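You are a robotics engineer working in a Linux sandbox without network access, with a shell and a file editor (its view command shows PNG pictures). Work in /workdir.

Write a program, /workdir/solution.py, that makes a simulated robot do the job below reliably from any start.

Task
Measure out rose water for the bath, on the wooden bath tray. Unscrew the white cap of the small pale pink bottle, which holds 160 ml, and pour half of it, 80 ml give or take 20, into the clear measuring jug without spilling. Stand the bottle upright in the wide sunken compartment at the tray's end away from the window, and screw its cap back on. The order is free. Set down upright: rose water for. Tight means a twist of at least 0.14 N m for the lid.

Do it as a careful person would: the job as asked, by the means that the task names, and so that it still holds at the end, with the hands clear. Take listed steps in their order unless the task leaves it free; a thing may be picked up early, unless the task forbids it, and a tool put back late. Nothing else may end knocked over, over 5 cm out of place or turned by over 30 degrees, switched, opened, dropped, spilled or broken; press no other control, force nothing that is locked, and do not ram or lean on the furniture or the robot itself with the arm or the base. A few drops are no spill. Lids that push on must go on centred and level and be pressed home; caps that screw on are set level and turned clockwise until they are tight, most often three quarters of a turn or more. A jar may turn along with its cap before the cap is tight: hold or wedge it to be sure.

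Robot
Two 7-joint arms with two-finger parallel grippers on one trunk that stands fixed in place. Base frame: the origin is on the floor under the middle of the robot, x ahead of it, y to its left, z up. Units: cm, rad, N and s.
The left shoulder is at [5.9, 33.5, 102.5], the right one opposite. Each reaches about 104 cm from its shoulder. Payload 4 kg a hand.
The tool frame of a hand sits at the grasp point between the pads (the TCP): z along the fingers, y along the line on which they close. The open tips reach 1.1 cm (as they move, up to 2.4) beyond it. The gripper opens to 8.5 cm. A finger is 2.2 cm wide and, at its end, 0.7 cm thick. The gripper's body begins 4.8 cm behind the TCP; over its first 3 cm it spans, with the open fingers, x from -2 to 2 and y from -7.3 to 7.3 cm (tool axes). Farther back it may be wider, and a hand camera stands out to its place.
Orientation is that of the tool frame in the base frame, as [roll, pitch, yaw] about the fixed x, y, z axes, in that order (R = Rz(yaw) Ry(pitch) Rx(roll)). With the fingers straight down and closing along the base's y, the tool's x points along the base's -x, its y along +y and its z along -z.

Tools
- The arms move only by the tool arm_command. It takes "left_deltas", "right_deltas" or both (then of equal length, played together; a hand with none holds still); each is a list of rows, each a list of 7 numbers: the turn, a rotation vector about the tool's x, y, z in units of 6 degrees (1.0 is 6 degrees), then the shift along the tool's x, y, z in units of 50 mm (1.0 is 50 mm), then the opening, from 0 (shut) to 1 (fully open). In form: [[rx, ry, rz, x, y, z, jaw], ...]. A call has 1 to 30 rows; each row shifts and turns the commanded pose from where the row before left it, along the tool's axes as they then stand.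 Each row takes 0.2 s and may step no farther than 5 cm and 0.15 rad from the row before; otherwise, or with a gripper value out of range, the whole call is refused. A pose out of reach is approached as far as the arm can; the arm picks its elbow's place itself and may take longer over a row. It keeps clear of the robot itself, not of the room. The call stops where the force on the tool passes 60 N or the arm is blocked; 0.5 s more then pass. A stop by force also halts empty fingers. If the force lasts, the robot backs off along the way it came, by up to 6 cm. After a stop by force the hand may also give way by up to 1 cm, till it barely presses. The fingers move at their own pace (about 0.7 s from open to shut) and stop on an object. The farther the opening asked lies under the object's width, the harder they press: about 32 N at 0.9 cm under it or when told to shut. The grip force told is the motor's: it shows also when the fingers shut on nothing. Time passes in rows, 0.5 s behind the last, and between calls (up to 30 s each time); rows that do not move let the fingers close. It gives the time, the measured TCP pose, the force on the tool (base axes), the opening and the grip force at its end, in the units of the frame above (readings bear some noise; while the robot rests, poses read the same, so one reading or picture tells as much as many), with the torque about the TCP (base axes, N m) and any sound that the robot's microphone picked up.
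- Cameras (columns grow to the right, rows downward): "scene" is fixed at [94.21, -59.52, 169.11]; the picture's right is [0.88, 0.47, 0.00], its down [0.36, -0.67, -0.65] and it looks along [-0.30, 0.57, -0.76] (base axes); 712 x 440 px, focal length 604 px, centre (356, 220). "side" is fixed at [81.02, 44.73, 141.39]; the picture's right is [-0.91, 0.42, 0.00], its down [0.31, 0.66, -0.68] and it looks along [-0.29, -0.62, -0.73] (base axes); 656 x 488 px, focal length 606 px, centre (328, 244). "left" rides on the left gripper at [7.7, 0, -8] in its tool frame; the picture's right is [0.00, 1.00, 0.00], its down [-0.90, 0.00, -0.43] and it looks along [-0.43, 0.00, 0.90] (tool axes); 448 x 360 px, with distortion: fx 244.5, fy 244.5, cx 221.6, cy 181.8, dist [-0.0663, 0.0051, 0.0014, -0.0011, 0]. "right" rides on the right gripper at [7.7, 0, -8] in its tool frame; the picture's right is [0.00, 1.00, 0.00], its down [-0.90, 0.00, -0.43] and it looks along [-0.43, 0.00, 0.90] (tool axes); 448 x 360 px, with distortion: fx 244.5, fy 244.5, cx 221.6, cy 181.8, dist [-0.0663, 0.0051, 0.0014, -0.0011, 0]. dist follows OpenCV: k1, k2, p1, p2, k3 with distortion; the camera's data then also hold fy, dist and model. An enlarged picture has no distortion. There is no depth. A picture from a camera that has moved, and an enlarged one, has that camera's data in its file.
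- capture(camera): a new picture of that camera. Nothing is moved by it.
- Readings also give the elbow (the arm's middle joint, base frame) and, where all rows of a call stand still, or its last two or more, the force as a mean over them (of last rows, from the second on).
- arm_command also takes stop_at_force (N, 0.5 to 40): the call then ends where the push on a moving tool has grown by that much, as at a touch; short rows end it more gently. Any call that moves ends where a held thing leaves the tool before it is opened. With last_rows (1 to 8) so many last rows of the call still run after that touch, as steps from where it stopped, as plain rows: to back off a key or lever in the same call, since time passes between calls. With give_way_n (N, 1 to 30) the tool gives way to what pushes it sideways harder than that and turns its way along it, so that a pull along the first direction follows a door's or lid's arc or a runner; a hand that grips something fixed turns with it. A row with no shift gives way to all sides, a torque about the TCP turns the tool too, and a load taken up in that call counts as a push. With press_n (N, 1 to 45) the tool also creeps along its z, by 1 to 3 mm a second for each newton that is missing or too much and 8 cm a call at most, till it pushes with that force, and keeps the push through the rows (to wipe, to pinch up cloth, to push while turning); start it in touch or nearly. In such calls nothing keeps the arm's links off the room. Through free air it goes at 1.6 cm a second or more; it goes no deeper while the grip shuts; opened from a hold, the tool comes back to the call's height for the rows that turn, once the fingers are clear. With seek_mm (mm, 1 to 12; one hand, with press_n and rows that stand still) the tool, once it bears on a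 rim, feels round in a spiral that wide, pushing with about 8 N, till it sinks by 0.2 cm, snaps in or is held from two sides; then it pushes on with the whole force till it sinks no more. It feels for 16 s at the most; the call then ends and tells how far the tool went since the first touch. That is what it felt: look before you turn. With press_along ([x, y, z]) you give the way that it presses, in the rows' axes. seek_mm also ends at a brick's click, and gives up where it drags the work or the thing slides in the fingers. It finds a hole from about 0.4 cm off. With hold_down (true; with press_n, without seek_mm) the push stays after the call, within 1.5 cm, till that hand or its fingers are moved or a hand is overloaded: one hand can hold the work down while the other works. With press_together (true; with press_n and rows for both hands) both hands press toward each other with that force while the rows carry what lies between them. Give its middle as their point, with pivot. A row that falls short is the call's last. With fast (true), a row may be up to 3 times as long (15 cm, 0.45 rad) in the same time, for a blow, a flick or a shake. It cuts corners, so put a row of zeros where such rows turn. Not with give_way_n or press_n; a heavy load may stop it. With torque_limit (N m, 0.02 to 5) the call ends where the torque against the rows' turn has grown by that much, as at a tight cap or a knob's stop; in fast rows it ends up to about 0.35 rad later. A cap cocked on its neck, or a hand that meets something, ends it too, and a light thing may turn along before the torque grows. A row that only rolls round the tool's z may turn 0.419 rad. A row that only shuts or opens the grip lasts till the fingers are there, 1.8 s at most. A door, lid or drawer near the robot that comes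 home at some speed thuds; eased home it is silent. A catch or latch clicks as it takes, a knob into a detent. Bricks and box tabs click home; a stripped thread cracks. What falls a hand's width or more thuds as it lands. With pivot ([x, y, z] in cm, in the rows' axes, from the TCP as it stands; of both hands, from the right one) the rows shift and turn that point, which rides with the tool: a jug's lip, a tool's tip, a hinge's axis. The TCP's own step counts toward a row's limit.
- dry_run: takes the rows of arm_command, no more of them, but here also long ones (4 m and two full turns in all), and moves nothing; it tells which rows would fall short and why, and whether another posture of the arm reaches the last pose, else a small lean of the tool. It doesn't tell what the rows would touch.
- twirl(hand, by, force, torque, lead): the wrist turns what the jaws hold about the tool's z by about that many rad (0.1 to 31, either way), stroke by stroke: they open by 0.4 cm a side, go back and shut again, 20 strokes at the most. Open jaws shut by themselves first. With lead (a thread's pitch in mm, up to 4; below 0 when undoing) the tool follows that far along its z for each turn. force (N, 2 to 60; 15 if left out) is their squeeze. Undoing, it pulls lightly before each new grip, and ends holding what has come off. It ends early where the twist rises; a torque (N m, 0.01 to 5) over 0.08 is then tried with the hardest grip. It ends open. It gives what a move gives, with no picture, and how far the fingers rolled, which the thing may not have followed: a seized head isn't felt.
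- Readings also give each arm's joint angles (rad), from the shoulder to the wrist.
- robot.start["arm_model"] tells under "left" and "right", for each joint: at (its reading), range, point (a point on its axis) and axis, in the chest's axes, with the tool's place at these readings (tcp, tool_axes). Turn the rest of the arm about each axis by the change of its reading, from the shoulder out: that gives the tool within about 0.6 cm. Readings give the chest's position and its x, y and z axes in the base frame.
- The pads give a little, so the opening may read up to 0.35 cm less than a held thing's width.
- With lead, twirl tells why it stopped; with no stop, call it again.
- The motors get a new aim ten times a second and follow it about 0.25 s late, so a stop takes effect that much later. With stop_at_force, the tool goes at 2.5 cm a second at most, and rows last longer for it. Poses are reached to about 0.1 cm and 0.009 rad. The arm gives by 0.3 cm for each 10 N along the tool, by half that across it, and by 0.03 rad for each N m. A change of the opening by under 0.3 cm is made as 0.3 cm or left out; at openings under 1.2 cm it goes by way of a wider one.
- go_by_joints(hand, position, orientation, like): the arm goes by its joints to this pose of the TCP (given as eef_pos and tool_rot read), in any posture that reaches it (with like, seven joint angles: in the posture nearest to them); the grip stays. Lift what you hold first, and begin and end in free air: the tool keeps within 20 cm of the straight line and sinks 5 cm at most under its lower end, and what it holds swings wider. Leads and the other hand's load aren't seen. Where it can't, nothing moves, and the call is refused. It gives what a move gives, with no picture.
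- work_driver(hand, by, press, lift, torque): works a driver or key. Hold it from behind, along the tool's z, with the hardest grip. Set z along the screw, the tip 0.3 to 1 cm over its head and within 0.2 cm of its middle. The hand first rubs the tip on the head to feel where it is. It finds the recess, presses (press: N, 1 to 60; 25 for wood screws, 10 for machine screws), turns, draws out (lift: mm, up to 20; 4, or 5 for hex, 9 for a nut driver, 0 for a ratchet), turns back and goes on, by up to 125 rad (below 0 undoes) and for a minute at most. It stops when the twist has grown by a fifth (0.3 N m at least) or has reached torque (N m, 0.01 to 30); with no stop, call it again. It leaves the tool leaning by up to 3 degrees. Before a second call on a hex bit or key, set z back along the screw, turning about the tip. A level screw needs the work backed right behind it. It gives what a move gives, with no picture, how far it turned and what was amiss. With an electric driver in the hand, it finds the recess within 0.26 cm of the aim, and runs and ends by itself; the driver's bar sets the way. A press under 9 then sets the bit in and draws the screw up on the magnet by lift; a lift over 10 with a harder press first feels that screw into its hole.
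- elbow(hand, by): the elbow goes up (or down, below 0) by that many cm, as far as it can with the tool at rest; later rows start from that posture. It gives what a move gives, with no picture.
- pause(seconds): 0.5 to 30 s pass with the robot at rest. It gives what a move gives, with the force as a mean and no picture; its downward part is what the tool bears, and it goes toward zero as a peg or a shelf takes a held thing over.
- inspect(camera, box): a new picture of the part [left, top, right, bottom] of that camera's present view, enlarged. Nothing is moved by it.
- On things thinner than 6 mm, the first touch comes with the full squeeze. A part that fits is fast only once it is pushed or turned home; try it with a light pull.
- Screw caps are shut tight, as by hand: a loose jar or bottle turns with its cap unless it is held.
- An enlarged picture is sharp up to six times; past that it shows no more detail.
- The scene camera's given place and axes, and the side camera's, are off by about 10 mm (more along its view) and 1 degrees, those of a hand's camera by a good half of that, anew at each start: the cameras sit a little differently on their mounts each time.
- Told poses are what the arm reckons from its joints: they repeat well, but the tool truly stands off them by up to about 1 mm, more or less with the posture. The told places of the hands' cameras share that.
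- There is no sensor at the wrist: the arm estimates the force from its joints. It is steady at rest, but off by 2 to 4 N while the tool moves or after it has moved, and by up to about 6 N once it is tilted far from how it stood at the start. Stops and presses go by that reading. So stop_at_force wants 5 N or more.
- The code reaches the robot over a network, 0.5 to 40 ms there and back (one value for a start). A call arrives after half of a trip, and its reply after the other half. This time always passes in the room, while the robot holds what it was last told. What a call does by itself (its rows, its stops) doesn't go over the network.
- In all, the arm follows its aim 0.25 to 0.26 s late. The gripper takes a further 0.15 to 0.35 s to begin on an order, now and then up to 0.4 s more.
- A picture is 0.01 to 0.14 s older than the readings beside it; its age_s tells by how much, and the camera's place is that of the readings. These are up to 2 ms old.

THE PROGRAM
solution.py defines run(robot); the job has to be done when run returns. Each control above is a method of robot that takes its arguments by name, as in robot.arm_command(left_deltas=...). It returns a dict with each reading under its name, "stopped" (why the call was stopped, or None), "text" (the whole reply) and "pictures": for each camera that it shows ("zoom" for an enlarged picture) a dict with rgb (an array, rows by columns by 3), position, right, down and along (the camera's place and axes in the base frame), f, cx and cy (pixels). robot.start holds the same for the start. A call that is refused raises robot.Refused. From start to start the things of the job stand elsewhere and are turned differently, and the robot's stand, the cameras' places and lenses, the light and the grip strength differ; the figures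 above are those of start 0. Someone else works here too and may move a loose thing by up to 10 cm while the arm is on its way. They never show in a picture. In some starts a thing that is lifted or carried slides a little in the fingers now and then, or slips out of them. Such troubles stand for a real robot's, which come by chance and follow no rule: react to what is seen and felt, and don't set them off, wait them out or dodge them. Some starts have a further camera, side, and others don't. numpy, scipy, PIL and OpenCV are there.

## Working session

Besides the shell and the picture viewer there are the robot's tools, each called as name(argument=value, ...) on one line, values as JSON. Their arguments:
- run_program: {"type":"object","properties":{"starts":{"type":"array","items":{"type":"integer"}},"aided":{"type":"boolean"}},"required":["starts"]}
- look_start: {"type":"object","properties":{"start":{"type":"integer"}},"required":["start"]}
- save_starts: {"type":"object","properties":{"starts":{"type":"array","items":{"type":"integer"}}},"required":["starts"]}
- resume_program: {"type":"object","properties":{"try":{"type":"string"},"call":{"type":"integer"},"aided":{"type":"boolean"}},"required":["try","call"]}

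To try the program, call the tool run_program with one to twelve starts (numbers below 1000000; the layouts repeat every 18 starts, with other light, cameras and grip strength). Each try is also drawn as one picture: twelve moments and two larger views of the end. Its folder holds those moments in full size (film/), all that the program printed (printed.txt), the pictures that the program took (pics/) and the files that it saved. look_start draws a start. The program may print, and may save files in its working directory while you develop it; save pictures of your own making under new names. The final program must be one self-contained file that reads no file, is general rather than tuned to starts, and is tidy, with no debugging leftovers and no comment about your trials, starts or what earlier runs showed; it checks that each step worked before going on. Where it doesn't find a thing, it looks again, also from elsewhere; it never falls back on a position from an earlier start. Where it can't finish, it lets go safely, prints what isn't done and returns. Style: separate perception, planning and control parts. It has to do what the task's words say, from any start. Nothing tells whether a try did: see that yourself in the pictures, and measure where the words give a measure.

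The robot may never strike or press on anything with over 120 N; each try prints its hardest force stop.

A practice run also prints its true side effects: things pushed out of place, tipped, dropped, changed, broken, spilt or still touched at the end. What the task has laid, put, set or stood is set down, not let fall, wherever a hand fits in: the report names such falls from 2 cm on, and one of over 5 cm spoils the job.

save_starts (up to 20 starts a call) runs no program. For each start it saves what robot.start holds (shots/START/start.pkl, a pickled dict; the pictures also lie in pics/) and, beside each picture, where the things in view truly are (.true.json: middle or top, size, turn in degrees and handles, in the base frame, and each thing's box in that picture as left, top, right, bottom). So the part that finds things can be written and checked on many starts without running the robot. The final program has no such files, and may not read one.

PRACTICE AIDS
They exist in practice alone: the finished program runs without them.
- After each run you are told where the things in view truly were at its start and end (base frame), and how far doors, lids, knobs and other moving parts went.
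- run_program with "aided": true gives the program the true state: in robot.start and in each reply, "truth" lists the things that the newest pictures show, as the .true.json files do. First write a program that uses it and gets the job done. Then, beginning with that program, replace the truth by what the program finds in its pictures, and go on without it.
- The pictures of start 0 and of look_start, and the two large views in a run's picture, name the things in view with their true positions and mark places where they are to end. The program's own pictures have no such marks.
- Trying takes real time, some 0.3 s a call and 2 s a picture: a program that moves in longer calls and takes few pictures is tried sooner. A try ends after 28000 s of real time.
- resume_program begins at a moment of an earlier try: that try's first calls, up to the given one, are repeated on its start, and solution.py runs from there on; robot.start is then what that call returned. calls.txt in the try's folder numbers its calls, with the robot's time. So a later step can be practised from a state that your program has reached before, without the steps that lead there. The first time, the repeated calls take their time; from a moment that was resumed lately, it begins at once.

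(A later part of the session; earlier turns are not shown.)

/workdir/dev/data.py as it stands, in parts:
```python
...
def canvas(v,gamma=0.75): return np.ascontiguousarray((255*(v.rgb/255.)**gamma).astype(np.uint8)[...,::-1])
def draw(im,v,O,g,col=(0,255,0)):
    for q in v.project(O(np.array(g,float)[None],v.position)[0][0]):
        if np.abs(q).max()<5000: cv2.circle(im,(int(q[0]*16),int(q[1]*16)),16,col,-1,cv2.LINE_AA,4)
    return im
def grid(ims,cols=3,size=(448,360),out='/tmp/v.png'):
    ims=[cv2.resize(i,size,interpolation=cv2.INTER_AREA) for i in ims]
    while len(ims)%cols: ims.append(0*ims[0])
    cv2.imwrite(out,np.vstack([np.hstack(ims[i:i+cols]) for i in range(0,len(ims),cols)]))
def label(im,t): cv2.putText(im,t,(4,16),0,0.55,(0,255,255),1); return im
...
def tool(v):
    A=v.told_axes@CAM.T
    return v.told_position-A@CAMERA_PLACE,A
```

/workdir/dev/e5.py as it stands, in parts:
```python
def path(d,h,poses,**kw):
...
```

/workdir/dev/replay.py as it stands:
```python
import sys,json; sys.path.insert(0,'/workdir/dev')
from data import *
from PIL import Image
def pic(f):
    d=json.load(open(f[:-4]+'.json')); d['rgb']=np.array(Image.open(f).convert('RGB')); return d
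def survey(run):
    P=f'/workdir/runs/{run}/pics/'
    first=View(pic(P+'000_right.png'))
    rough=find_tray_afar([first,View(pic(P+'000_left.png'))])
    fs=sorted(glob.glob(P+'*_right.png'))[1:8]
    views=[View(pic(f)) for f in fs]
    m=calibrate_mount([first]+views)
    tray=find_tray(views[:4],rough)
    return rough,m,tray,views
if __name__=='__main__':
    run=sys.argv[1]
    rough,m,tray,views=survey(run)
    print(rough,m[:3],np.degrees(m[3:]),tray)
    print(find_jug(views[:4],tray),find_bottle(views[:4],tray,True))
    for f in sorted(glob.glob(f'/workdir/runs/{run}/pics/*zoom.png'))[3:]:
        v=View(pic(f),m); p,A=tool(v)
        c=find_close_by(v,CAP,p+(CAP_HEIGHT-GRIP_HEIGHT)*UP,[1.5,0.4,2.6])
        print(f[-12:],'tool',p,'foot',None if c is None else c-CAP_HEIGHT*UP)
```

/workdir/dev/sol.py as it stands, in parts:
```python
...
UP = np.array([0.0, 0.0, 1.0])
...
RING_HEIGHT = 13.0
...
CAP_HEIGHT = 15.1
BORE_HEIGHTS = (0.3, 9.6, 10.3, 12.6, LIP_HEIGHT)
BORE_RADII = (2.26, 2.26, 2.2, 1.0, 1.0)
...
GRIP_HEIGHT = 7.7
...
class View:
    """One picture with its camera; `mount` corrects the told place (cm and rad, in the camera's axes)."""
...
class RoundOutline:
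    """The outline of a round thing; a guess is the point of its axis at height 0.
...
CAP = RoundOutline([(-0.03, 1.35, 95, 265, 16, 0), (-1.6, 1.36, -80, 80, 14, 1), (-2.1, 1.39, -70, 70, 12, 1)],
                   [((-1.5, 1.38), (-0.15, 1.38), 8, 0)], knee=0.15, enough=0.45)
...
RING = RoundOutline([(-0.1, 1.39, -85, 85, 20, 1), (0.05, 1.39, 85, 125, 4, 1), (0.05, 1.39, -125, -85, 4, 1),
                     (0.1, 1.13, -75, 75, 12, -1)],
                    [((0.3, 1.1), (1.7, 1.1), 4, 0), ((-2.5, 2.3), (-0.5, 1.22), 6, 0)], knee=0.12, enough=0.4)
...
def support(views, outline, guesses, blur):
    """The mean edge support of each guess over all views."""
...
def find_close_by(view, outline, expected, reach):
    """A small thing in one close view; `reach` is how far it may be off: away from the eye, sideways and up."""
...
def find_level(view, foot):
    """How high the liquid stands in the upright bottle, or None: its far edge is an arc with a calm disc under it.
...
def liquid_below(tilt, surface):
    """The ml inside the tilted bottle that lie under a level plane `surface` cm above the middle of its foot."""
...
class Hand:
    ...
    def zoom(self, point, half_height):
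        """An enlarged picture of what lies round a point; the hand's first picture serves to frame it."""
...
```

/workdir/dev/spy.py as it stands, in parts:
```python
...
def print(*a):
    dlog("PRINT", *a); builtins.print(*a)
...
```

run_program(starts=[8500,8501,8502,8503,8504,8505,8506,8507,8508,8509,8510,8511], aided=true)

```text
start 8500: the program ran to its end; ended at 234 s after 109 calls; force stops 0; side effects: none; picture: runs/046_start8500/film.png
truly, at the start (base frame, cm): rose water bottle middle [74.6, 0.2, 66.2], turned -70.0 degrees; measuring jug middle [76.2, 11.0, 64.6], turned 0.0 degrees; bath tray's end compartment top [63.0, 6.0, 57.0], turned -90.0 degrees; lid middle [74.6, 0.2, 73.1], turned -70.0 degrees
truly, at the end (base frame, cm): rose water bottle middle [62.3, 5.7, 64.4], turned -75.0 degrees; measuring jug middle [76.2, 11.0, 64.6], turned 0.0 degrees; bath tray's end compartment top [63.0, 6.0, 57.0], turned -90.0 degrees; lid middle [62.3, 5.7, 71.3], turned -32.0 degrees; strawberry middle [87.4, 2.6, 60.3], turned 70.0 degrees; bunch of grapes middle [88.8, 6.7, 60.9], turned -80.0 degrees; cheese slice middle [89.5, -1.2, 60.6], turned -78.0 degrees; cheese slice middle [89.5, -1.1, 60.2], turned -83.0 degrees; snack plate middle [89.8, 3.8, 59.8], turned -90.0 degrees; strawberry middle [92.0, 3.6, 60.3], turned -78.0 degrees
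truly, parts that move: wire book rest turns from 0 (shut) to 35 (open) degrees: -0 at the start, -0 to -0 on the way, -0 at the end
Done.

start 8501: the program ran to its end; ended at 213 s after 110 calls; force stops 0; side effects: none; picture: runs/046_start8501/film.png
truly, at the start (base frame, cm): rose water bottle middle [84.1, -4.4, 66.2], turned 107.0 degrees; measuring jug middle [86.2, 6.0, 64.6], turned 0.0 degrees; bath tray's end compartment top [73.0, 1.0, 57.0], turned -90.0 degrees; lid middle [84.1, -4.4, 73.1], turned 107.0 degrees
truly, at the end (base frame, cm): rose water bottle middle [72.6, 6.1, 64.4], turned 106.0 degrees; measuring jug middle [86.2, 6.0, 64.6], turned 0.0 degrees; bath tray's end compartment top [73.0, 1.0, 57.0], turned -90.0 degrees; lid middle [72.6, 6.1, 71.3], turned 126.0 degrees; strawberry middle [97.4, -2.4, 60.3], turned 70.0 degrees; bunch of grapes middle [98.8, 1.7, 60.9], turned -80.0 degrees; cheese slice middle [99.5, -6.2, 60.6], turned -78.0 degrees; cheese slice middle [99.5, -6.1, 60.2], turned -83.0 degrees; snack plate middle [99.8, -1.2, 59.8], turned -90.0 degrees; strawberry middle [102.0, -1.4, 60.3], turned -78.0 degrees
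truly, parts that move: wire book rest turns from 0 (shut) to 35 (open) degrees: -0 at the start, -0 to -0 on the way, -0 at the end
Done.

start 8502: the program ran to its end; ended at 238 s after 118 calls; force stops 0; side effects: none; picture: runs/046_start8502/film.png
truly, at the start (base frame, cm): rose water bottle middle [76.8, -7.0, 66.2], turned 140.0 degrees; measuring jug middle [81.2, 6.0, 64.6], turned 0.0 degrees; bath tray's end compartment top [68.0, 1.0, 57.0], turned -90.0 degrees; lid middle [76.8, -7.0, 73.1], turned 140.0 degrees
truly, at the end (base frame, cm): rose water bottle middle [68.3, 1.1, 64.4], turned 135.0 degrees; measuring jug middle [81.2, 6.0, 64.6], turned 0.0 degrees; bath tray's end compartment top [68.0, 1.0, 57.0], turned -90.0 degrees; lid middle [68.3, 1.1, 71.3], turned 156.0 degrees; strawberry middle [92.4, -2.4, 60.3], turned 70.0 degrees; bunch of grapes middle [93.8, 1.7, 60.9], turned -80.0 degrees; cheese slice middle [94.5, -6.3, 60.6], turned -78.0 degrees; cheese slice middle [94.5, -6.1, 60.2], turned -83.0 degrees; snack plate middle [94.8, -1.2, 59.8], turned -90.0 degrees; strawberry middle [97.0, -1.4, 60.3], turned -78.0 degrees; chocolate bar middle [100.5, -2.3, 60.4], turned -101.0 degrees
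truly, parts that move: wire book rest turns from 0 (shut) to 35 (open) degrees: -0 at the start, -0 to -0 on the way, -0 at the end
Done.

start 8503: the program ran to its end; ended at 230 s after 105 calls; force stops 0; side effects: none; picture: runs/046_start8503/film.png
truly, at the start (base frame, cm): rose water bottle middle [75.6, -5.9, 66.2], turned 15.0 degrees; measuring jug middle [81.2, 6.0, 64.6], turned 0.0 degrees; bath tray's end compartment top [68.0, 1.0, 57.0], turned -90.0 degrees; lid middle [75.6, -5.9, 73.1], turned 15.0 degrees
truly, at the end (base frame, cm): rose water bottle middle [67.5, 0.8, 64.4], turned 15.0 degrees; measuring jug middle [81.2, 6.0, 64.6], turned 0.0 degrees; bath tray's end compartment top [68.0, 1.0, 57.0], turned -90.0 degrees; lid middle [67.5, 0.8, 71.3], turned 34.0 degrees; strawberry middle [92.4, -2.4, 60.3], turned 70.0 degrees; bunch of grapes middle [93.8, 1.7, 60.9], turned -80.0 degrees; cheese slice middle [94.5, -6.2, 60.6], turned -78.0 degrees; cheese slice middle [94.5, -6.1, 60.2], turned -83.0 degrees; snack plate middle [94.8, -1.2, 59.8], turned -90.0 degrees; strawberry middle [97.0, -1.4, 60.3], turned -78.0 degrees
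truly, parts that move: wire book rest turns from 0 (shut) to 35 (open) degrees: -0 at the start, -0 to -0 on the way, -0 at the end
Done.

start 8504: the program ran to its end; ended at 234 s after 111 calls; force stops 0; side effects: none; picture: runs/046_start8504/film.png
truly, at the start (base frame, cm): rose water bottle middle [81.0, -3.7, 66.2], turned -6.0 degrees; measuring jug middle [81.2, 6.0, 64.6], turned 0.0 degrees; bath tray's end compartment top [68.0, 1.0, 57.0], turned -90.0 degrees
truly, at the end (base frame, cm): rose water bottle middle [67.8, 1.1, 64.4], turned -15.0 degrees; measuring jug middle [81.2, 6.0, 64.6], turned 0.0 degrees; bath tray's end compartment top [68.0, 1.0, 57.0], turned -90.0 degrees; lid middle [67.8, 1.1, 71.4], turned 12.0 degrees; strawberry middle [92.4, -2.4, 60.3], turned 70.0 degrees; bunch of grapes middle [93.8, 1.7, 60.9], turned -80.0 degrees; cheese slice middle [94.5, -6.2, 60.6], turned -78.0 degrees; cheese slice middle [94.5, -6.1, 60.2], turned -83.0 degrees; snack plate middle [94.8, -1.2, 59.8], turned -90.0 degrees; strawberry middle [97.0, -1.4, 60.3], turned -78.0 degrees
truly, parts that move: wire book rest turns from 0 (shut) to 35 (open) degrees: -0 at the start, -0 to -0 on the way, -0 at the end
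Done.

start 8505: the program ran to its end; ended at 229 s after 113 calls; force stops 0; side effects: none; picture: runs/046_start8505/film.png
truly, at the start (base frame, cm): rose water bottle middle [85.6, -10.2, 66.2], turned -80.0 degrees; measuring jug middle [86.2, 1.0, 64.6], turned 0.0 degrees; bath tray's end compartment top [73.0, -4.0, 57.0], turned -90.0 degrees; lid middle [85.6, -10.2, 73.1], turned -80.0 degrees
truly, at the end (base frame, cm): rose water bottle middle [73.1, 1.1, 64.4], turned -76.0 degrees; measuring jug middle [86.2, 1.0, 64.6], turned 0.0 degrees; bath tray's end compartment top [73.0, -4.0, 57.0], turned -90.0 degrees; lid middle [73.1, 1.1, 71.3], turned -69.0 degrees; strawberry middle [97.4, -7.4, 60.3], turned 70.0 degrees; bunch of grapes middle [98.8, -3.3, 60.9], turned -80.0 degrees; cheese slice middle [99.5, -11.2, 60.6], turned -78.0 degrees; cheese slice middle [99.5, -11.1, 60.2], turned -83.0 degrees; snack plate middle [99.8, -6.2, 59.8], turned -90.0 degrees; strawberry middle [102.0, -6.4, 60.3], turned -78.0 degrees
truly, parts that move: wire book rest turns from 0 (shut) to 35 (open) degrees: -0 at the start, -0 to -0 on the way, -0 at the end
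Done.

start 8506: the program ran to its end; ended at 234 s after 111 calls; force stops 0; side effects: none; picture: runs/046_start8506/film.png
truly, at the start (base frame, cm): rose water bottle middle [85.0, -7.0, 66.2], turned 46.0 degrees; measuring jug middle [86.2, 6.0, 64.6], turned 0.0 degrees; bath tray's end compartment top [73.0, 1.0, 57.0], turned -90.0 degrees; lid middle [85.0, -7.0, 73.1], turned 46.0 degrees
truly, at the end (base frame, cm): rose water bottle middle [72.3, 5.8, 64.4], turned 44.0 degrees; measuring jug middle [86.2, 6.0, 64.6], turned 0.0 degrees; bath tray's end compartment top [73.0, 1.0, 57.0], turned -90.0 degrees; lid middle [72.3, 5.8, 71.3], turned 63.0 degrees; strawberry middle [97.4, -2.4, 60.3], turned 70.0 degrees; bunch of grapes middle [98.8, 1.7, 60.9], turned -80.0 degrees; cheese slice middle [99.5, -6.2, 60.6], turned -78.0 degrees; cheese slice middle [99.5, -6.1, 60.2], turned -83.0 degrees; snack plate middle [99.8, -1.2, 59.8], turned -90.0 degrees; strawberry middle [102.0, -1.4, 60.3], turned -78.0 degrees
truly, parts that move: wire book rest turns from 0 (shut) to 35 (open) degrees: -0 at the start, -0 to -0 on the way, -0 at the end
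Done.

start 8507: the program ran to its end; ended at 214 s after 108 calls; force stops 0; side effects: none; picture: runs/046_start8507/film.png
truly, at the start (base frame, cm): rose water bottle middle [80.3, -11.3, 66.2], turned -16.0 degrees; measuring jug middle [81.2, 1.0, 64.6], turned 0.0 degrees; bath tray's end compartment top [68.0, -4.0, 57.0], turned -90.0 degrees; lid middle [80.3, -11.3, 73.1], turned -16.0 degrees
truly, at the end (base frame, cm): rose water bottle middle [67.6, -3.1, 64.4], turned -15.0 degrees; measuring jug middle [81.2, 1.0, 64.6], turned 0.0 degrees; bath tray's end compartment top [68.0, -4.0, 57.0], turned -90.0 degrees; lid middle [67.6, -3.1, 71.3], turned -6.0 degrees; strawberry middle [92.4, -7.4, 60.3], turned 70.0 degrees; bunch of grapes middle [93.8, -3.3, 60.9], turned -80.0 degrees; cheese slice middle [94.5, -11.3, 60.6], turned -78.0 degrees; cheese slice middle [94.5, -11.1, 60.2], turned -83.0 degrees; snack plate middle [94.8, -6.2, 59.8], turned -90.0 degrees; strawberry middle [97.0, -6.4, 60.3], turned -78.0 degrees
truly, parts that move: wire book rest turns from 0 (shut) to 35 (open) degrees: -0 at the start, -0 to -0 on the way, -0 at the end
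Done.

start 8508: the program ran to its end; ended at 230 s after 109 calls; force stops 0; side effects: none; picture: runs/046_start8508/film.png
truly, at the start (base frame, cm): rose water bottle middle [79.5, -10.2, 66.2], turned -162.0 degrees; measuring jug middle [81.2, 1.0, 64.6], turned 0.0 degrees; bath tray's end compartment top [68.0, -4.0, 57.0], turned -90.0 degrees; lid middle [79.5, -10.2, 73.1], turned -162.0 degrees
truly, at the end (base frame, cm): rose water bottle middle [67.2, -3.4, 64.4], turned -165.0 degrees; measuring jug middle [81.2, 1.0, 64.6], turned 0.0 degrees; bath tray's end compartment top [68.0, -4.0, 57.0], turned -90.0 degrees; lid middle [67.2, -3.4, 71.3], turned -155.0 degrees; strawberry middle [92.4, -7.4, 60.3], turned 70.0 degrees; bunch of grapes middle [93.8, -3.3, 60.9], turned -80.0 degrees; cheese slice middle [94.5, -11.2, 60.6], turned -78.0 degrees; cheese slice middle [94.5, -11.1, 60.2], turned -83.0 degrees; snack plate middle [94.8, -6.2, 59.8], turned -90.0 degrees; strawberry middle [97.0, -6.4, 60.3], turned -78.0 degrees
truly, parts that move: wire book rest turns from 0 (shut) to 35 (open) degrees: -0 at the start, -0 to -0 on the way, -0 at the end
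Done.

start 8509: the program ran to its end; ended at 230 s after 107 calls; force stops 0; side effects: none; picture: runs/046_start8509/film.png
truly, at the start (base frame, cm): rose water bottle middle [80.6, -6.3, 66.2], turned -102.0 degrees; measuring jug middle [86.2, 6.0, 64.6], turned 0.0 degrees; bath tray's end compartment top [73.0, 1.0, 57.0], turned -90.0 degrees; lid middle [80.7, -6.3, 73.2], turned -102.0 degrees
truly, at the end (base frame, cm): rose water bottle middle [72.8, 5.9, 64.4], turned -105.0 degrees; measuring jug middle [86.2, 6.0, 64.6], turned 0.0 degrees; bath tray's end compartment top [73.0, 1.0, 57.0], turned -90.0 degrees; lid middle [72.8, 5.9, 71.3], turned -82.0 degrees; strawberry middle [97.4, -2.4, 60.3], turned 70.0 degrees; bunch of grapes middle [98.8, 1.7, 60.9], turned -80.0 degrees; cheese slice middle [99.5, -6.2, 60.6], turned -78.0 degrees; cheese slice middle [99.5, -6.1, 60.2], turned -83.0 degrees; snack plate middle [99.8, -1.2, 59.8], turned -90.0 degrees; strawberry middle [102.0, -1.4, 60.3], turned -78.0 degrees
truly, parts that move: wire book rest turns from 0 (shut) to 35 (open) degrees: -0 at the start, -0 to -0 on the way, -0 at the end
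Done.

start 8510: the program ran to its end; ended at 229 s after 104 calls; force stops 0; side effects: none; picture: runs/046_start8510/film.png
truly, at the start (base frame, cm): rose water bottle middle [70.6, 0.0, 66.2], turned -52.0 degrees; measuring jug middle [76.2, 11.0, 64.6], turned 0.0 degrees; bath tray's end compartment top [63.0, 6.0, 57.0], turned -90.0 degrees; lid middle [70.6, 0.0, 73.1], turned -52.0 degrees
truly, at the end (base frame, cm): rose water bottle middle [62.3, 5.6, 64.4], turned -47.0 degrees; measuring jug middle [76.2, 11.0, 64.6], turned 0.0 degrees; bath tray's end compartment top [63.0, 6.0, 57.0], turned -90.0 degrees; lid middle [62.3, 5.6, 71.3], turned -7.0 degrees; strawberry middle [87.4, 2.6, 60.3], turned 70.0 degrees; bunch of grapes middle [88.8, 6.7, 60.9], turned -80.0 degrees; cheese slice middle [89.5, -1.3, 60.6], turned -78.0 degrees; cheese slice middle [89.5, -1.1, 60.2], turned -83.0 degrees; snack plate middle [89.8, 3.8, 59.8], turned -90.0 degrees; strawberry middle [92.0, 3.6, 60.3], turned -78.0 degrees
truly, parts that move: wire book rest turns from 0 (shut) to 35 (open) degrees: -0 at the start, -0 to -0 on the way, -0 at the end
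Done.

start 8511: the program ran to its end; ended at 214 s after 104 calls; force stops 0; side effects: none; picture: runs/046_start8511/film.png
truly, at the start (base frame, cm): rose water bottle middle [75.6, -6.6, 66.2], turned -64.0 degrees; measuring jug middle [81.2, 6.0, 64.6], turned 0.0 degrees; bath tray's end compartment top [68.0, 1.0, 57.0], turned -90.0 degrees; lid middle [75.8, -6.7, 73.2], turned -64.0 degrees
truly, at the end (base frame, cm): rose water bottle middle [67.4, 0.6, 64.4], turned -75.0 degrees; measuring jug middle [81.2, 6.0, 64.6], turned 0.0 degrees; bath tray's end compartment top [68.0, 1.0, 57.0], turned -90.0 degrees; lid middle [67.4, 0.6, 71.3], turned -55.0 degrees; strawberry middle [92.4, -2.4, 60.3], turned 70.0 degrees; bunch of grapes middle [93.8, 1.7, 60.9], turned -80.0 degrees; cheese slice middle [94.5, -6.3, 60.6], turned -78.0 degrees; cheese slice middle [94.5, -6.1, 60.2], turned -83.0 degrees; snack plate middle [94.8, -1.2, 59.8], turned -90.0 degrees; strawberry middle [97.0, -1.4, 60.3], turned -78.0 degrees
truly, parts that move: wire book rest turns from 0 (shut) to 35 (open) degrees: -0 at the start, -0 to -0 on the way, -0 at the end
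Done.
```

```bash
cd /workdir; python3 dev/events.py '046_*' | cut -c1-170; grep -h "screw_on>twirl" runs/046_start850[0-3]/log.txt | sed 's/.*J\[[^]]*\]t0y0//' | cut -c1-500
```

```text
046_start8500 109 calls ml ['162', '84'] rolled ['-5.4', '4.74']
      96 press/seek
046_start8501 110 calls ml ['162', '83'] rolled ['-5.0', '4.74']
      98 press/seek
046_start8502 118 calls ml ['160', '81'] rolled ['-5.0', '4.74']
      64 re_out>pour>lift_to>bring slide [ 0.1 -0.1 -2. ] tilt 0>1
      86 measure_out>pour>bring slide [-0.2 -0.2 -0.9] tilt 0>3
      105 press/seek
046_start8503 105 calls ml ['162', '79'] rolled ['-5.0', '4.74']
      92 press/seek
046_start8504 111 calls ml ['162', '81'] rolled ['-5.0', '4.74']
      98 press/seek
046_start8505 113 calls ml ['162', '80'] rolled ['-4.8', '4.74']
      100 press/seek
046_start8506 111 calls ml ['163', '82'] rolled ['-5.0', '4.32']
      29 stand_at>carry>bring slide [-0.1 -0.1 -0.5] tilt 1>2
      37 stand_at>carry>bring slide [-0.1 -0.  -0.5] tilt 2>3
      77 measure_out>pour>tip_out slide [-0.1 -0.  -0.4] tilt 0>1
      98 press/seek
046_start8507 108 calls ml ['162', '86'] rolled ['-4.8', '4.74']
      96 press/seek
046_start8508 109 calls ml ['162', '83'] rolled ['-4.8', '4.74']
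      96 press/seek
046_start8509 107 calls ml ['162', '80'] rolled ['-5.0', '4.74']
      75 measure_out>pour>bring slide [-0.2 -0.2 -0.5] tilt 1>3
      77 pour>set_down>lower>bring slide [-0.3 -0.1 -0.4] tilt 3>0
      94 press/seek
046_start8510 104 calls ml ['162', '83'] rolled ['-5.4', '4.31']
      92 press/seek
046_start8511 104 calls ml ['162', '82'] rolled ['-5.0', '4.74']
      92 press/seek
 ['fingers rolled: 4.747', 'strokes: 3', 'stopped: the twist at the wrist rose to the torque asked for']
 ['fingers rolled: 4.747', 'strokes: 3', 'stopped: the twist at the wrist rose to the torque asked for']
 ['fingers rolled: 4.747', 'strokes: 3', 'stopped: the twist at the wrist rose to the torque asked for']
 ['fingers rolled: 4.747', 'strokes: 3', 'stopped: the twist at the wrist rose to the torque asked for']
```

```bash
cd /workdir; cp dev/sol.py solution.py; cp dev/sol.py dev/sol_v47.py; python3 -m py_compile solution.py; awk 'length>120' solution.py | wc -l; grep -n "open(\|pickle\|truth" solution.py
```

```text
0
```

run_program(starts=[9600,9601,9602,9603,9604,9605,9606,9607,9608,9609,9610,9611])

```text
start 9600: the program ran to its end; ended at 223 s after 117 calls; force stops 0; side effects: none; picture: runs/047_start9600/film.png
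truly, at the start (base frame, cm): rose water bottle middle [76.8, -7.0, 66.2], turned 140.0 degrees; measuring jug middle [81.2, 6.0, 64.6], turned 0.0 degrees; bath tray's end compartment top [68.0, 1.0, 57.0], turned -90.0 degrees; lid middle [76.8, -7.0, 73.1], turned 140.0 degrees
truly, at the end (base frame, cm): rose water bottle middle [67.6, 0.7, 64.4], turned 134.0 degrees; measuring jug middle [81.2, 6.0, 64.6], turned 0.0 degrees; bath tray's end compartment top [68.0, 1.0, 57.0], turned -90.0 degrees; lid middle [67.6, 0.7, 71.3], turned 154.0 degrees; strawberry middle [92.4, -2.4, 60.3], turned 70.0 degrees; bunch of grapes middle [93.8, 1.7, 60.9], turned -80.0 degrees; cheese slice middle [94.5, -6.3, 60.6], turned -78.0 degrees; cheese slice middle [94.5, -6.1, 60.2], turned -83.0 degrees; snack plate middle [94.8, -1.2, 59.8], turned -90.0 degrees; strawberry middle [97.0, -1.4, 60.3], turned -78.0 degrees
truly, parts that move: wire book rest turns from 0 (shut) to 35 (open) degrees: -0 at the start, -0 to -0 on the way, -0 at the end
Done.

start 9601: the program ran to its end; ended at 252 s after 121 calls; force stops 0; side effects: none; picture: runs/047_start9601/film.png
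truly, at the start (base frame, cm): rose water bottle middle [75.6, -5.9, 66.2], turned 15.0 degrees; measuring jug middle [81.2, 6.0, 64.6], turned 0.0 degrees; bath tray's end compartment top [68.0, 1.0, 57.0], turned -90.0 degrees; lid middle [75.6, -5.9, 73.1], turned 15.0 degrees
truly, at the end (base frame, cm): rose water bottle middle [67.6, 0.9, 64.4], turned 15.0 degrees; measuring jug middle [81.2, 6.0, 64.6], turned 0.0 degrees; bath tray's end compartment top [68.0, 1.0, 57.0], turned -90.0 degrees; lid middle [67.6, 0.9, 71.3], turned 30.0 degrees; strawberry middle [92.4, -2.4, 60.3], turned 70.0 degrees; bunch of grapes middle [93.8, 1.7, 60.9], turned -80.0 degrees; cheese slice middle [94.5, -6.3, 60.6], turned -78.0 degrees; cheese slice middle [94.5, -6.1, 60.2], turned -83.0 degrees; snack plate middle [94.8, -1.2, 59.8], turned -90.0 degrees; strawberry middle [97.0, -1.4, 60.3], turned -78.0 degrees
truly, parts that move: wire book rest turns from 0 (shut) to 35 (open) degrees: -0 at the start, -0 to -0 on the way, -0 at the end
Done.

start 9602: the program ran to its end; ended at 237 s after 111 calls; force stops 0; side effects: none; picture: runs/047_start9602/film.png
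truly, at the start (base frame, cm): rose water bottle middle [81.0, -3.7, 66.2], turned -6.0 degrees; measuring jug middle [81.2, 6.0, 64.6], turned 0.0 degrees; bath tray's end compartment top [68.0, 1.0, 57.0], turned -90.0 degrees
truly, at the end (base frame, cm): rose water bottle middle [67.6, 0.8, 64.4], turned -14.0 degrees; measuring jug middle [81.2, 6.0, 64.6], turned 0.0 degrees; bath tray's end compartment top [68.0, 1.0, 57.0], turned -90.0 degrees; lid middle [67.6, 0.8, 71.3], turned 5.0 degrees; strawberry middle [92.4, -2.4, 60.3], turned 70.0 degrees; bunch of grapes middle [93.8, 1.7, 60.9], turned -80.0 degrees; cheese slice middle [94.5, -6.2, 60.6], turned -78.0 degrees; cheese slice middle [94.5, -6.1, 60.2], turned -83.0 degrees; snack plate middle [94.8, -1.2, 59.8], turned -90.0 degrees; strawberry middle [97.0, -1.4, 60.3], turned -78.0 degrees
truly, parts that move: wire book rest turns from 0 (shut) to 35 (open) degrees: -0 at the start, -0 to -0 on the way, -0 at the end
Done.

start 9603: the program ran to its end; ended at 217 s after 110 calls; force stops 0; side effects: none; picture: runs/047_start9603/film.png
truly, at the start (base frame, cm): rose water bottle middle [85.6, -10.2, 66.2], turned -80.0 degrees; measuring jug middle [86.2, 1.0, 64.6], turned 0.0 degrees; bath tray's end compartment top [73.0, -4.0, 57.0], turned -90.0 degrees
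truly, at the end (base frame, cm): rose water bottle middle [72.4, 0.8, 64.4], turned -77.0 degrees; measuring jug middle [86.2, 1.0, 64.6], turned 0.0 degrees; bath tray's end compartment top [73.0, -4.0, 57.0], turned -90.0 degrees; lid middle [72.4, 0.8, 71.3], turned -68.0 degrees; strawberry middle [97.4, -7.4, 60.3], turned 70.0 degrees; bunch of grapes middle [98.8, -3.3, 60.9], turned -80.0 degrees; cheese slice middle [99.5, -11.3, 60.6], turned -78.0 degrees; cheese slice middle [99.5, -11.1, 60.2], turned -83.0 degrees; snack plate middle [99.8, -6.2, 59.8], turned -90.0 degrees; strawberry middle [102.0, -6.4, 60.3], turned -78.0 degrees
truly, parts that move: wire book rest turns from 0 (shut) to 35 (open) degrees: -0 at the start, -0 to -0 on the way, -0 at the end
Done.

start 9604: the program ran to its end; ended at 221 s after 110 calls; force stops 0; side effects: none; picture: runs/047_start9604/film.png
truly, at the start (base frame, cm): rose water bottle middle [85.0, -7.0, 66.2], turned 46.0 degrees; measuring jug middle [86.2, 6.0, 64.6], turned 0.0 degrees; bath tray's end compartment top [73.0, 1.0, 57.0], turned -90.0 degrees; lid middle [85.0, -7.0, 73.1], turned 46.0 degrees
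truly, at the end (base frame, cm): rose water bottle middle [72.5, 5.9, 64.4], turned 46.0 degrees; measuring jug middle [86.2, 6.0, 64.6], turned 0.0 degrees; bath tray's end compartment top [73.0, 1.0, 57.0], turned -90.0 degrees; lid middle [72.5, 5.9, 71.3], turned 66.0 degrees; strawberry middle [97.4, -2.4, 60.3], turned 70.0 degrees; bunch of grapes middle [98.8, 1.7, 60.9], turned -80.0 degrees; cheese slice middle [99.5, -6.3, 60.6], turned -78.0 degrees; cheese slice middle [99.5, -6.1, 60.2], turned -83.0 degrees; snack plate middle [99.8, -1.2, 59.8], turned -90.0 degrees; strawberry middle [102.0, -1.4, 60.3], turned -78.0 degrees
truly, parts that move: wire book rest turns from 0 (shut) to 35 (open) degrees: -0 at the start, -0 to -0 on the way, -0 at the end
Done.

start 9605: the program ran to its end; ended at 236 s after 109 calls; force stops 0; side effects: none; picture: runs/047_start9605/film.png
truly, at the start (base frame, cm): rose water bottle middle [80.3, -11.3, 66.2], turned -16.0 degrees; measuring jug middle [81.2, 1.0, 64.6], turned 0.0 degrees; bath tray's end compartment top [68.0, -4.0, 57.0], turned -90.0 degrees; lid middle [80.3, -11.3, 73.1], turned -16.0 degrees
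truly, at the end (base frame, cm): rose water bottle middle [67.5, -2.5, 64.4], turned -16.0 degrees; measuring jug middle [81.2, 1.0, 64.6], turned 0.0 degrees; bath tray's end compartment top [68.0, -4.0, 57.0], turned -90.0 degrees; lid middle [67.5, -2.5, 71.3], turned -7.0 degrees; strawberry middle [92.4, -7.4, 60.3], turned 70.0 degrees; bunch of grapes middle [93.8, -3.3, 60.9], turned -80.0 degrees; cheese slice middle [94.5, -11.2, 60.6], turned -78.0 degrees; cheese slice middle [94.5, -11.1, 60.2], turned -83.0 degrees; snack plate middle [94.8, -6.2, 59.8], turned -90.0 degrees; strawberry middle [97.0, -6.4, 60.3], turned -78.0 degrees
truly, parts that move: wire book rest turns from 0 (shut) to 35 (open) degrees: -0 at the start, -0 to -0 on the way, -0 at the end
Done.

start 9606: the program ran to its end; ended at 234 s after 109 calls; force stops 0; side effects: none; picture: runs/047_start9606/film.png
truly, at the start (base frame, cm): rose water bottle middle [79.5, -10.2, 66.2], turned -162.0 degrees; measuring jug middle [81.2, 1.0, 64.6], turned 0.0 degrees; bath tray's end compartment top [68.0, -4.0, 57.0], turned -90.0 degrees; lid middle [79.5, -10.2, 73.1], turned -162.0 degrees
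truly, at the end (base frame, cm): rose water bottle middle [67.5, -3.4, 64.4], turned -165.0 degrees; measuring jug middle [81.2, 1.0, 64.6], turned 0.0 degrees; bath tray's end compartment top [68.0, -4.0, 57.0], turned -90.0 degrees; lid middle [67.5, -3.4, 71.3], turned -154.0 degrees; strawberry middle [92.4, -7.4, 60.3], turned 70.0 degrees; bunch of grapes middle [93.8, -3.3, 60.9], turned -80.0 degrees; cheese slice middle [94.5, -11.3, 60.6], turned -78.0 degrees; cheese slice middle [94.5, -11.1, 60.2], turned -83.0 degrees; snack plate middle [94.8, -6.2, 59.8], turned -90.0 degrees; strawberry middle [97.0, -6.4, 60.3], turned -78.0 degrees
truly, parts that move: wire book rest turns from 0 (shut) to 35 (open) degrees: -0 at the start, -0 to -0 on the way, -0 at the end
Done.

start 9607: the program ran to its end; ended at 233 s after 107 calls; force stops 0; side effects: none; picture: runs/047_start9607/film.png
truly, at the start (base frame, cm): rose water bottle middle [80.6, -6.3, 66.2], turned -102.0 degrees; measuring jug middle [86.2, 6.0, 64.6], turned 0.0 degrees; bath tray's end compartment top [73.0, 1.0, 57.0], turned -90.0 degrees
truly, at the end (base frame, cm): rose water bottle middle [72.4, 5.9, 64.4], turned -105.0 degrees; measuring jug middle [86.2, 6.0, 64.6], turned 0.0 degrees; bath tray's end compartment top [73.0, 1.0, 57.0], turned -90.0 degrees; lid middle [72.4, 5.9, 71.3], turned -85.0 degrees; strawberry middle [97.4, -2.4, 60.3], turned 70.0 degrees; bunch of grapes middle [98.8, 1.7, 60.9], turned -80.0 degrees; cheese slice middle [99.5, -6.3, 60.6], turned -78.0 degrees; cheese slice middle [99.5, -6.1, 60.2], turned -83.0 degrees; snack plate middle [99.8, -1.2, 59.8], turned -90.0 degrees; strawberry middle [102.0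, -1.4, 60.3], turned -78.0 degrees
truly, parts that move: wire book rest turns from 0 (shut) to 35 (open) degrees: -0 at the start, -0 to -0 on the way, -0 at the end
Done.

start 9608: the program ran to its end; ended at 229 s after 115 calls; force stops 0; side effects: none; picture: runs/047_start9608/film.png
truly, at the start (base frame, cm): rose water bottle middle [70.6, 0.0, 66.2], turned -52.0 degrees; measuring jug middle [76.2, 11.0, 64.6], turned 0.0 degrees; bath tray's end compartment top [63.0, 6.0, 57.0], turned -90.0 degrees; lid middle [70.6, 0.0, 73.1], turned -52.0 degrees
truly, at the end (base frame, cm): rose water bottle middle [62.4, 5.8, 64.4], turned -47.0 degrees; measuring jug middle [76.2, 11.0, 64.6], turned 0.0 degrees; bath tray's end compartment top [63.0, 6.0, 57.0], turned -90.0 degrees; lid middle [62.4, 5.8, 71.3], turned -9.0 degrees; strawberry middle [87.4, 2.6, 60.3], turned 70.0 degrees; bunch of grapes middle [88.8, 6.7, 60.9], turned -80.0 degrees; cheese slice middle [89.5, -1.3, 60.6], turned -78.0 degrees; cheese slice middle [89.5, -1.1, 60.2], turned -83.0 degrees; snack plate middle [89.8, 3.8, 59.8], turned -90.0 degrees; strawberry middle [92.0, 3.6, 60.3], turned -78.0 degrees
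truly, parts that move: wire book rest turns from 0 (shut) to 35 (open) degrees: -0 at the start, -0 to -0 on the way, -0 at the end
Done.

start 9609: the program ran to its end; ended at 229 s after 105 calls; force stops 0; side effects: none; picture: runs/047_start9609/film.png
truly, at the start (base frame, cm): rose water bottle middle [75.6, -6.6, 66.2], turned -64.0 degrees; measuring jug middle [81.2, 6.0, 64.6], turned 0.0 degrees; bath tray's end compartment top [68.0, 1.0, 57.0], turned -90.0 degrees; lid middle [75.8, -6.6, 73.2], turned -64.0 degrees
truly, at the end (base frame, cm): rose water bottle middle [67.8, 0.8, 64.4], turned -75.0 degrees; measuring jug middle [81.2, 6.0, 64.6], turned 0.0 degrees; bath tray's end compartment top [68.0, 1.0, 57.0], turned -90.0 degrees; lid middle [67.8, 0.8, 71.3], turned -45.0 degrees; strawberry middle [92.4, -2.4, 60.3], turned 70.0 degrees; bunch of grapes middle [93.8, 1.7, 60.9], turned -80.0 degrees; cheese slice middle [94.5, -6.2, 60.6], turned -78.0 degrees; cheese slice middle [94.5, -6.1, 60.2], turned -83.0 degrees; snack plate middle [94.8, -1.2, 59.8], turned -90.0 degrees; strawberry middle [97.0, -1.4, 60.3], turned -78.0 degrees
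truly, parts that move: wire book rest turns from 0 (shut) to 35 (open) degrees: -0 at the start, -0 to -0 on the way, -0 at the end
Done.

start 9610: the program ran to its end; ended at 232 s after 109 calls; force stops 0; side effects: none; picture: runs/047_start9610/film.png
truly, at the start (base frame, cm): rose water bottle middle [72.2, -1.4, 66.2], turned 106.0 degrees; measuring jug middle [76.2, 11.0, 64.6], turned 0.0 degrees; bath tray's end compartment top [63.0, 6.0, 57.0], turned -90.0 degrees; lid middle [72.2, -1.4, 73.1], turned 106.0 degrees
truly, at the end (base frame, cm): rose water bottle middle [62.3, 5.9, 64.4], turned 105.0 degrees; measuring jug middle [76.2, 11.0, 64.6], turned 0.0 degrees; bath tray's end compartment top [63.0, 6.0, 57.0], turned -90.0 degrees; lid middle [62.3, 5.9, 71.3], turned 145.0 degrees; strawberry middle [87.4, 2.6, 60.3], turned 70.0 degrees; bunch of grapes middle [88.8, 6.7, 60.9], turned -80.0 degrees; cheese slice middle [89.5, -1.3, 60.6], turned -78.0 degrees; cheese slice middle [89.5, -1.1, 60.2], turned -83.0 degrees; snack plate middle [89.8, 3.8, 59.8], turned -90.0 degrees; strawberry middle [92.0, 3.6, 60.3], turned -78.0 degrees
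truly, parts that move: wire book rest turns from 0 (shut) to 35 (open) degrees: -0 at the start, -0 to -0 on the way, -0 at the end
Done.

start 9611: the program ran to its end; ended at 215 s after 108 calls; force stops 0; side effects: none; picture: runs/047_start9611/film.png
truly, at the start (base frame, cm): rose water bottle middle [76.8, -11.5, 66.2], turned 59.0 degrees; measuring jug middle [81.2, 1.0, 64.6], turned 0.0 degrees; bath tray's end compartment top [68.0, -4.0, 57.0], turned -90.0 degrees; lid middle [76.8, -11.5, 73.1], turned 59.0 degrees
truly, at the end (base frame, cm): rose water bottle middle [67.9, -3.0, 64.4], turned 44.0 degrees; measuring jug middle [81.2, 1.0, 64.6], turned 0.0 degrees; bath tray's end compartment top [68.0, -4.0, 57.0], turned -90.0 degrees; lid middle [67.9, -3.0, 71.3], turned 58.0 degrees; strawberry middle [92.4, -7.4, 60.3], turned 70.0 degrees; bunch of grapes middle [93.8, -3.3, 60.9], turned -80.0 degrees; cheese slice middle [94.5, -11.3, 60.6], turned -78.0 degrees; cheese slice middle [94.5, -11.1, 60.2], turned -83.0 degrees; snack plate middle [94.8, -6.2, 59.8], turned -90.0 degrees; strawberry middle [97.0, -6.4, 60.3], turned -78.0 degrees
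truly, parts that move: wire book rest turns from 0 (shut) to 35 (open) degrees: -0 at the start, -0 to -0 on the way, -0 at the end
Done.
```

```bash
cd /workdir; cat > dev/verify.py <<'E'
import sys; sys.path.insert(0,'/workdir/dev')
from replay import *
from multiprocessing import Pool
def one(d):
    run=d.split('/')[-1]
    rough,m,tray,views=survey(run)
    zs=sorted(glob.glob(d+'/pics/*zoom.png'))
    V=[View(pic(f),m) for f in zs]
    levels=[];ims=[];slides=[];last=None
    for i in range(1,len(V)):
        v=V[i]; p,A=tool(v)
        if A[2,2]<-0.5: continue
        same=np.linalg.norm(tool(V[i-1])[0]-p)<0.05
        if same and v.centre[1]<V[i-1].centre[1]-60 or (same and v.centre[1]<60):
            closed=not levels
            O,h=(CAP,CAP_HEIGHT) if closed else (RING,RING_HEIGHT)
            c=find_close_by(V[i-1],O,p+(h-GRIP_HEIGHT)*UP,[0.8,0.8,1.2])
            if c is None: continue
            foot=c-h*UP; lv=find_level(v,foot)
            levels.append(None if lv is None else round(liquid_below(0,lv)))
            im=canvas(v,0.6)
            if lv: draw(im,v,RoundOutline([(lv,np.interp(lv,BORE_HEIGHTS,BORE_RADII),115,245,7,0)],[],.1,0),foot)
            ims.append(label(im,f'{run[-4:]} {levels[-1]} ml'))
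        else:
            best=None
            for O,h in ((CAP,CAP_HEIGHT),(RING,RING_HEIGHT)):
                c=find_close_by(v,O,p+(h-GRIP_HEIGHT)*UP,[1.5,0.4,2.6])
                if c is not None:
                    s=support([v],O,c[None],1)[0]
                    if best is None or s>best[0]: best=(s,c[2]-h+GRIP_HEIGHT-p[2])
            if best and best[0]>0.55: slides.append(round(best[1],1))
    return run,levels,ims,slides
if __name__=='__main__':
    ds=sorted(glob.glob('/workdir/runs/'+sys.argv[1]))
    allims=[]
    with Pool(2) as p:
        for run,levels,ims,slides in p.imap(one,ds):
            print(run,levels,'poured',levels[0]-levels[-1] if len(levels)>1 and None not in (levels[0],levels[-1]) else '?','lowest in fingers',min(slides),flush=True); allims+=[ims[0],ims[-1]]
    grid(allims,6,size=(256,206))
    ends=[cv2.imread(d+'/film.png')[600:,711:1210] for d in ds]
    grid(ends,4,size=(384,308),out='/tmp/e.png')
E
OMP_NUM_THREADS=1 python3 dev/verify.py '047_*'
```

```text
047_start9600 [162, 79] poured 83 lowest in fingers -2.1
047_start9601 [162, 82] poured 80 lowest in fingers -0.2
047_start9602 [162, 80] poured 82 lowest in fingers -0.0
047_start9603 [162, 78] poured 84 lowest in fingers 0.0
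047_start9604 [162, 80] poured 82 lowest in fingers -0.1
047_start9605 [162, 82] poured 80 lowest in fingers -0.1
047_start9606 [162, 79] poured 83 lowest in fingers 0.0
047_start9607 [162, 78] poured 84 lowest in fingers -0.5
047_start9608 [162, 83] poured 79 lowest in fingers -2.1
047_start9609 [162, 87] poured 75 lowest in fingers -0.1
047_start9610 [162, 78] poured 84 lowest in fingers 0.1
047_start9611 [163, 87] poured 76 lowest in fingers -0.1
```

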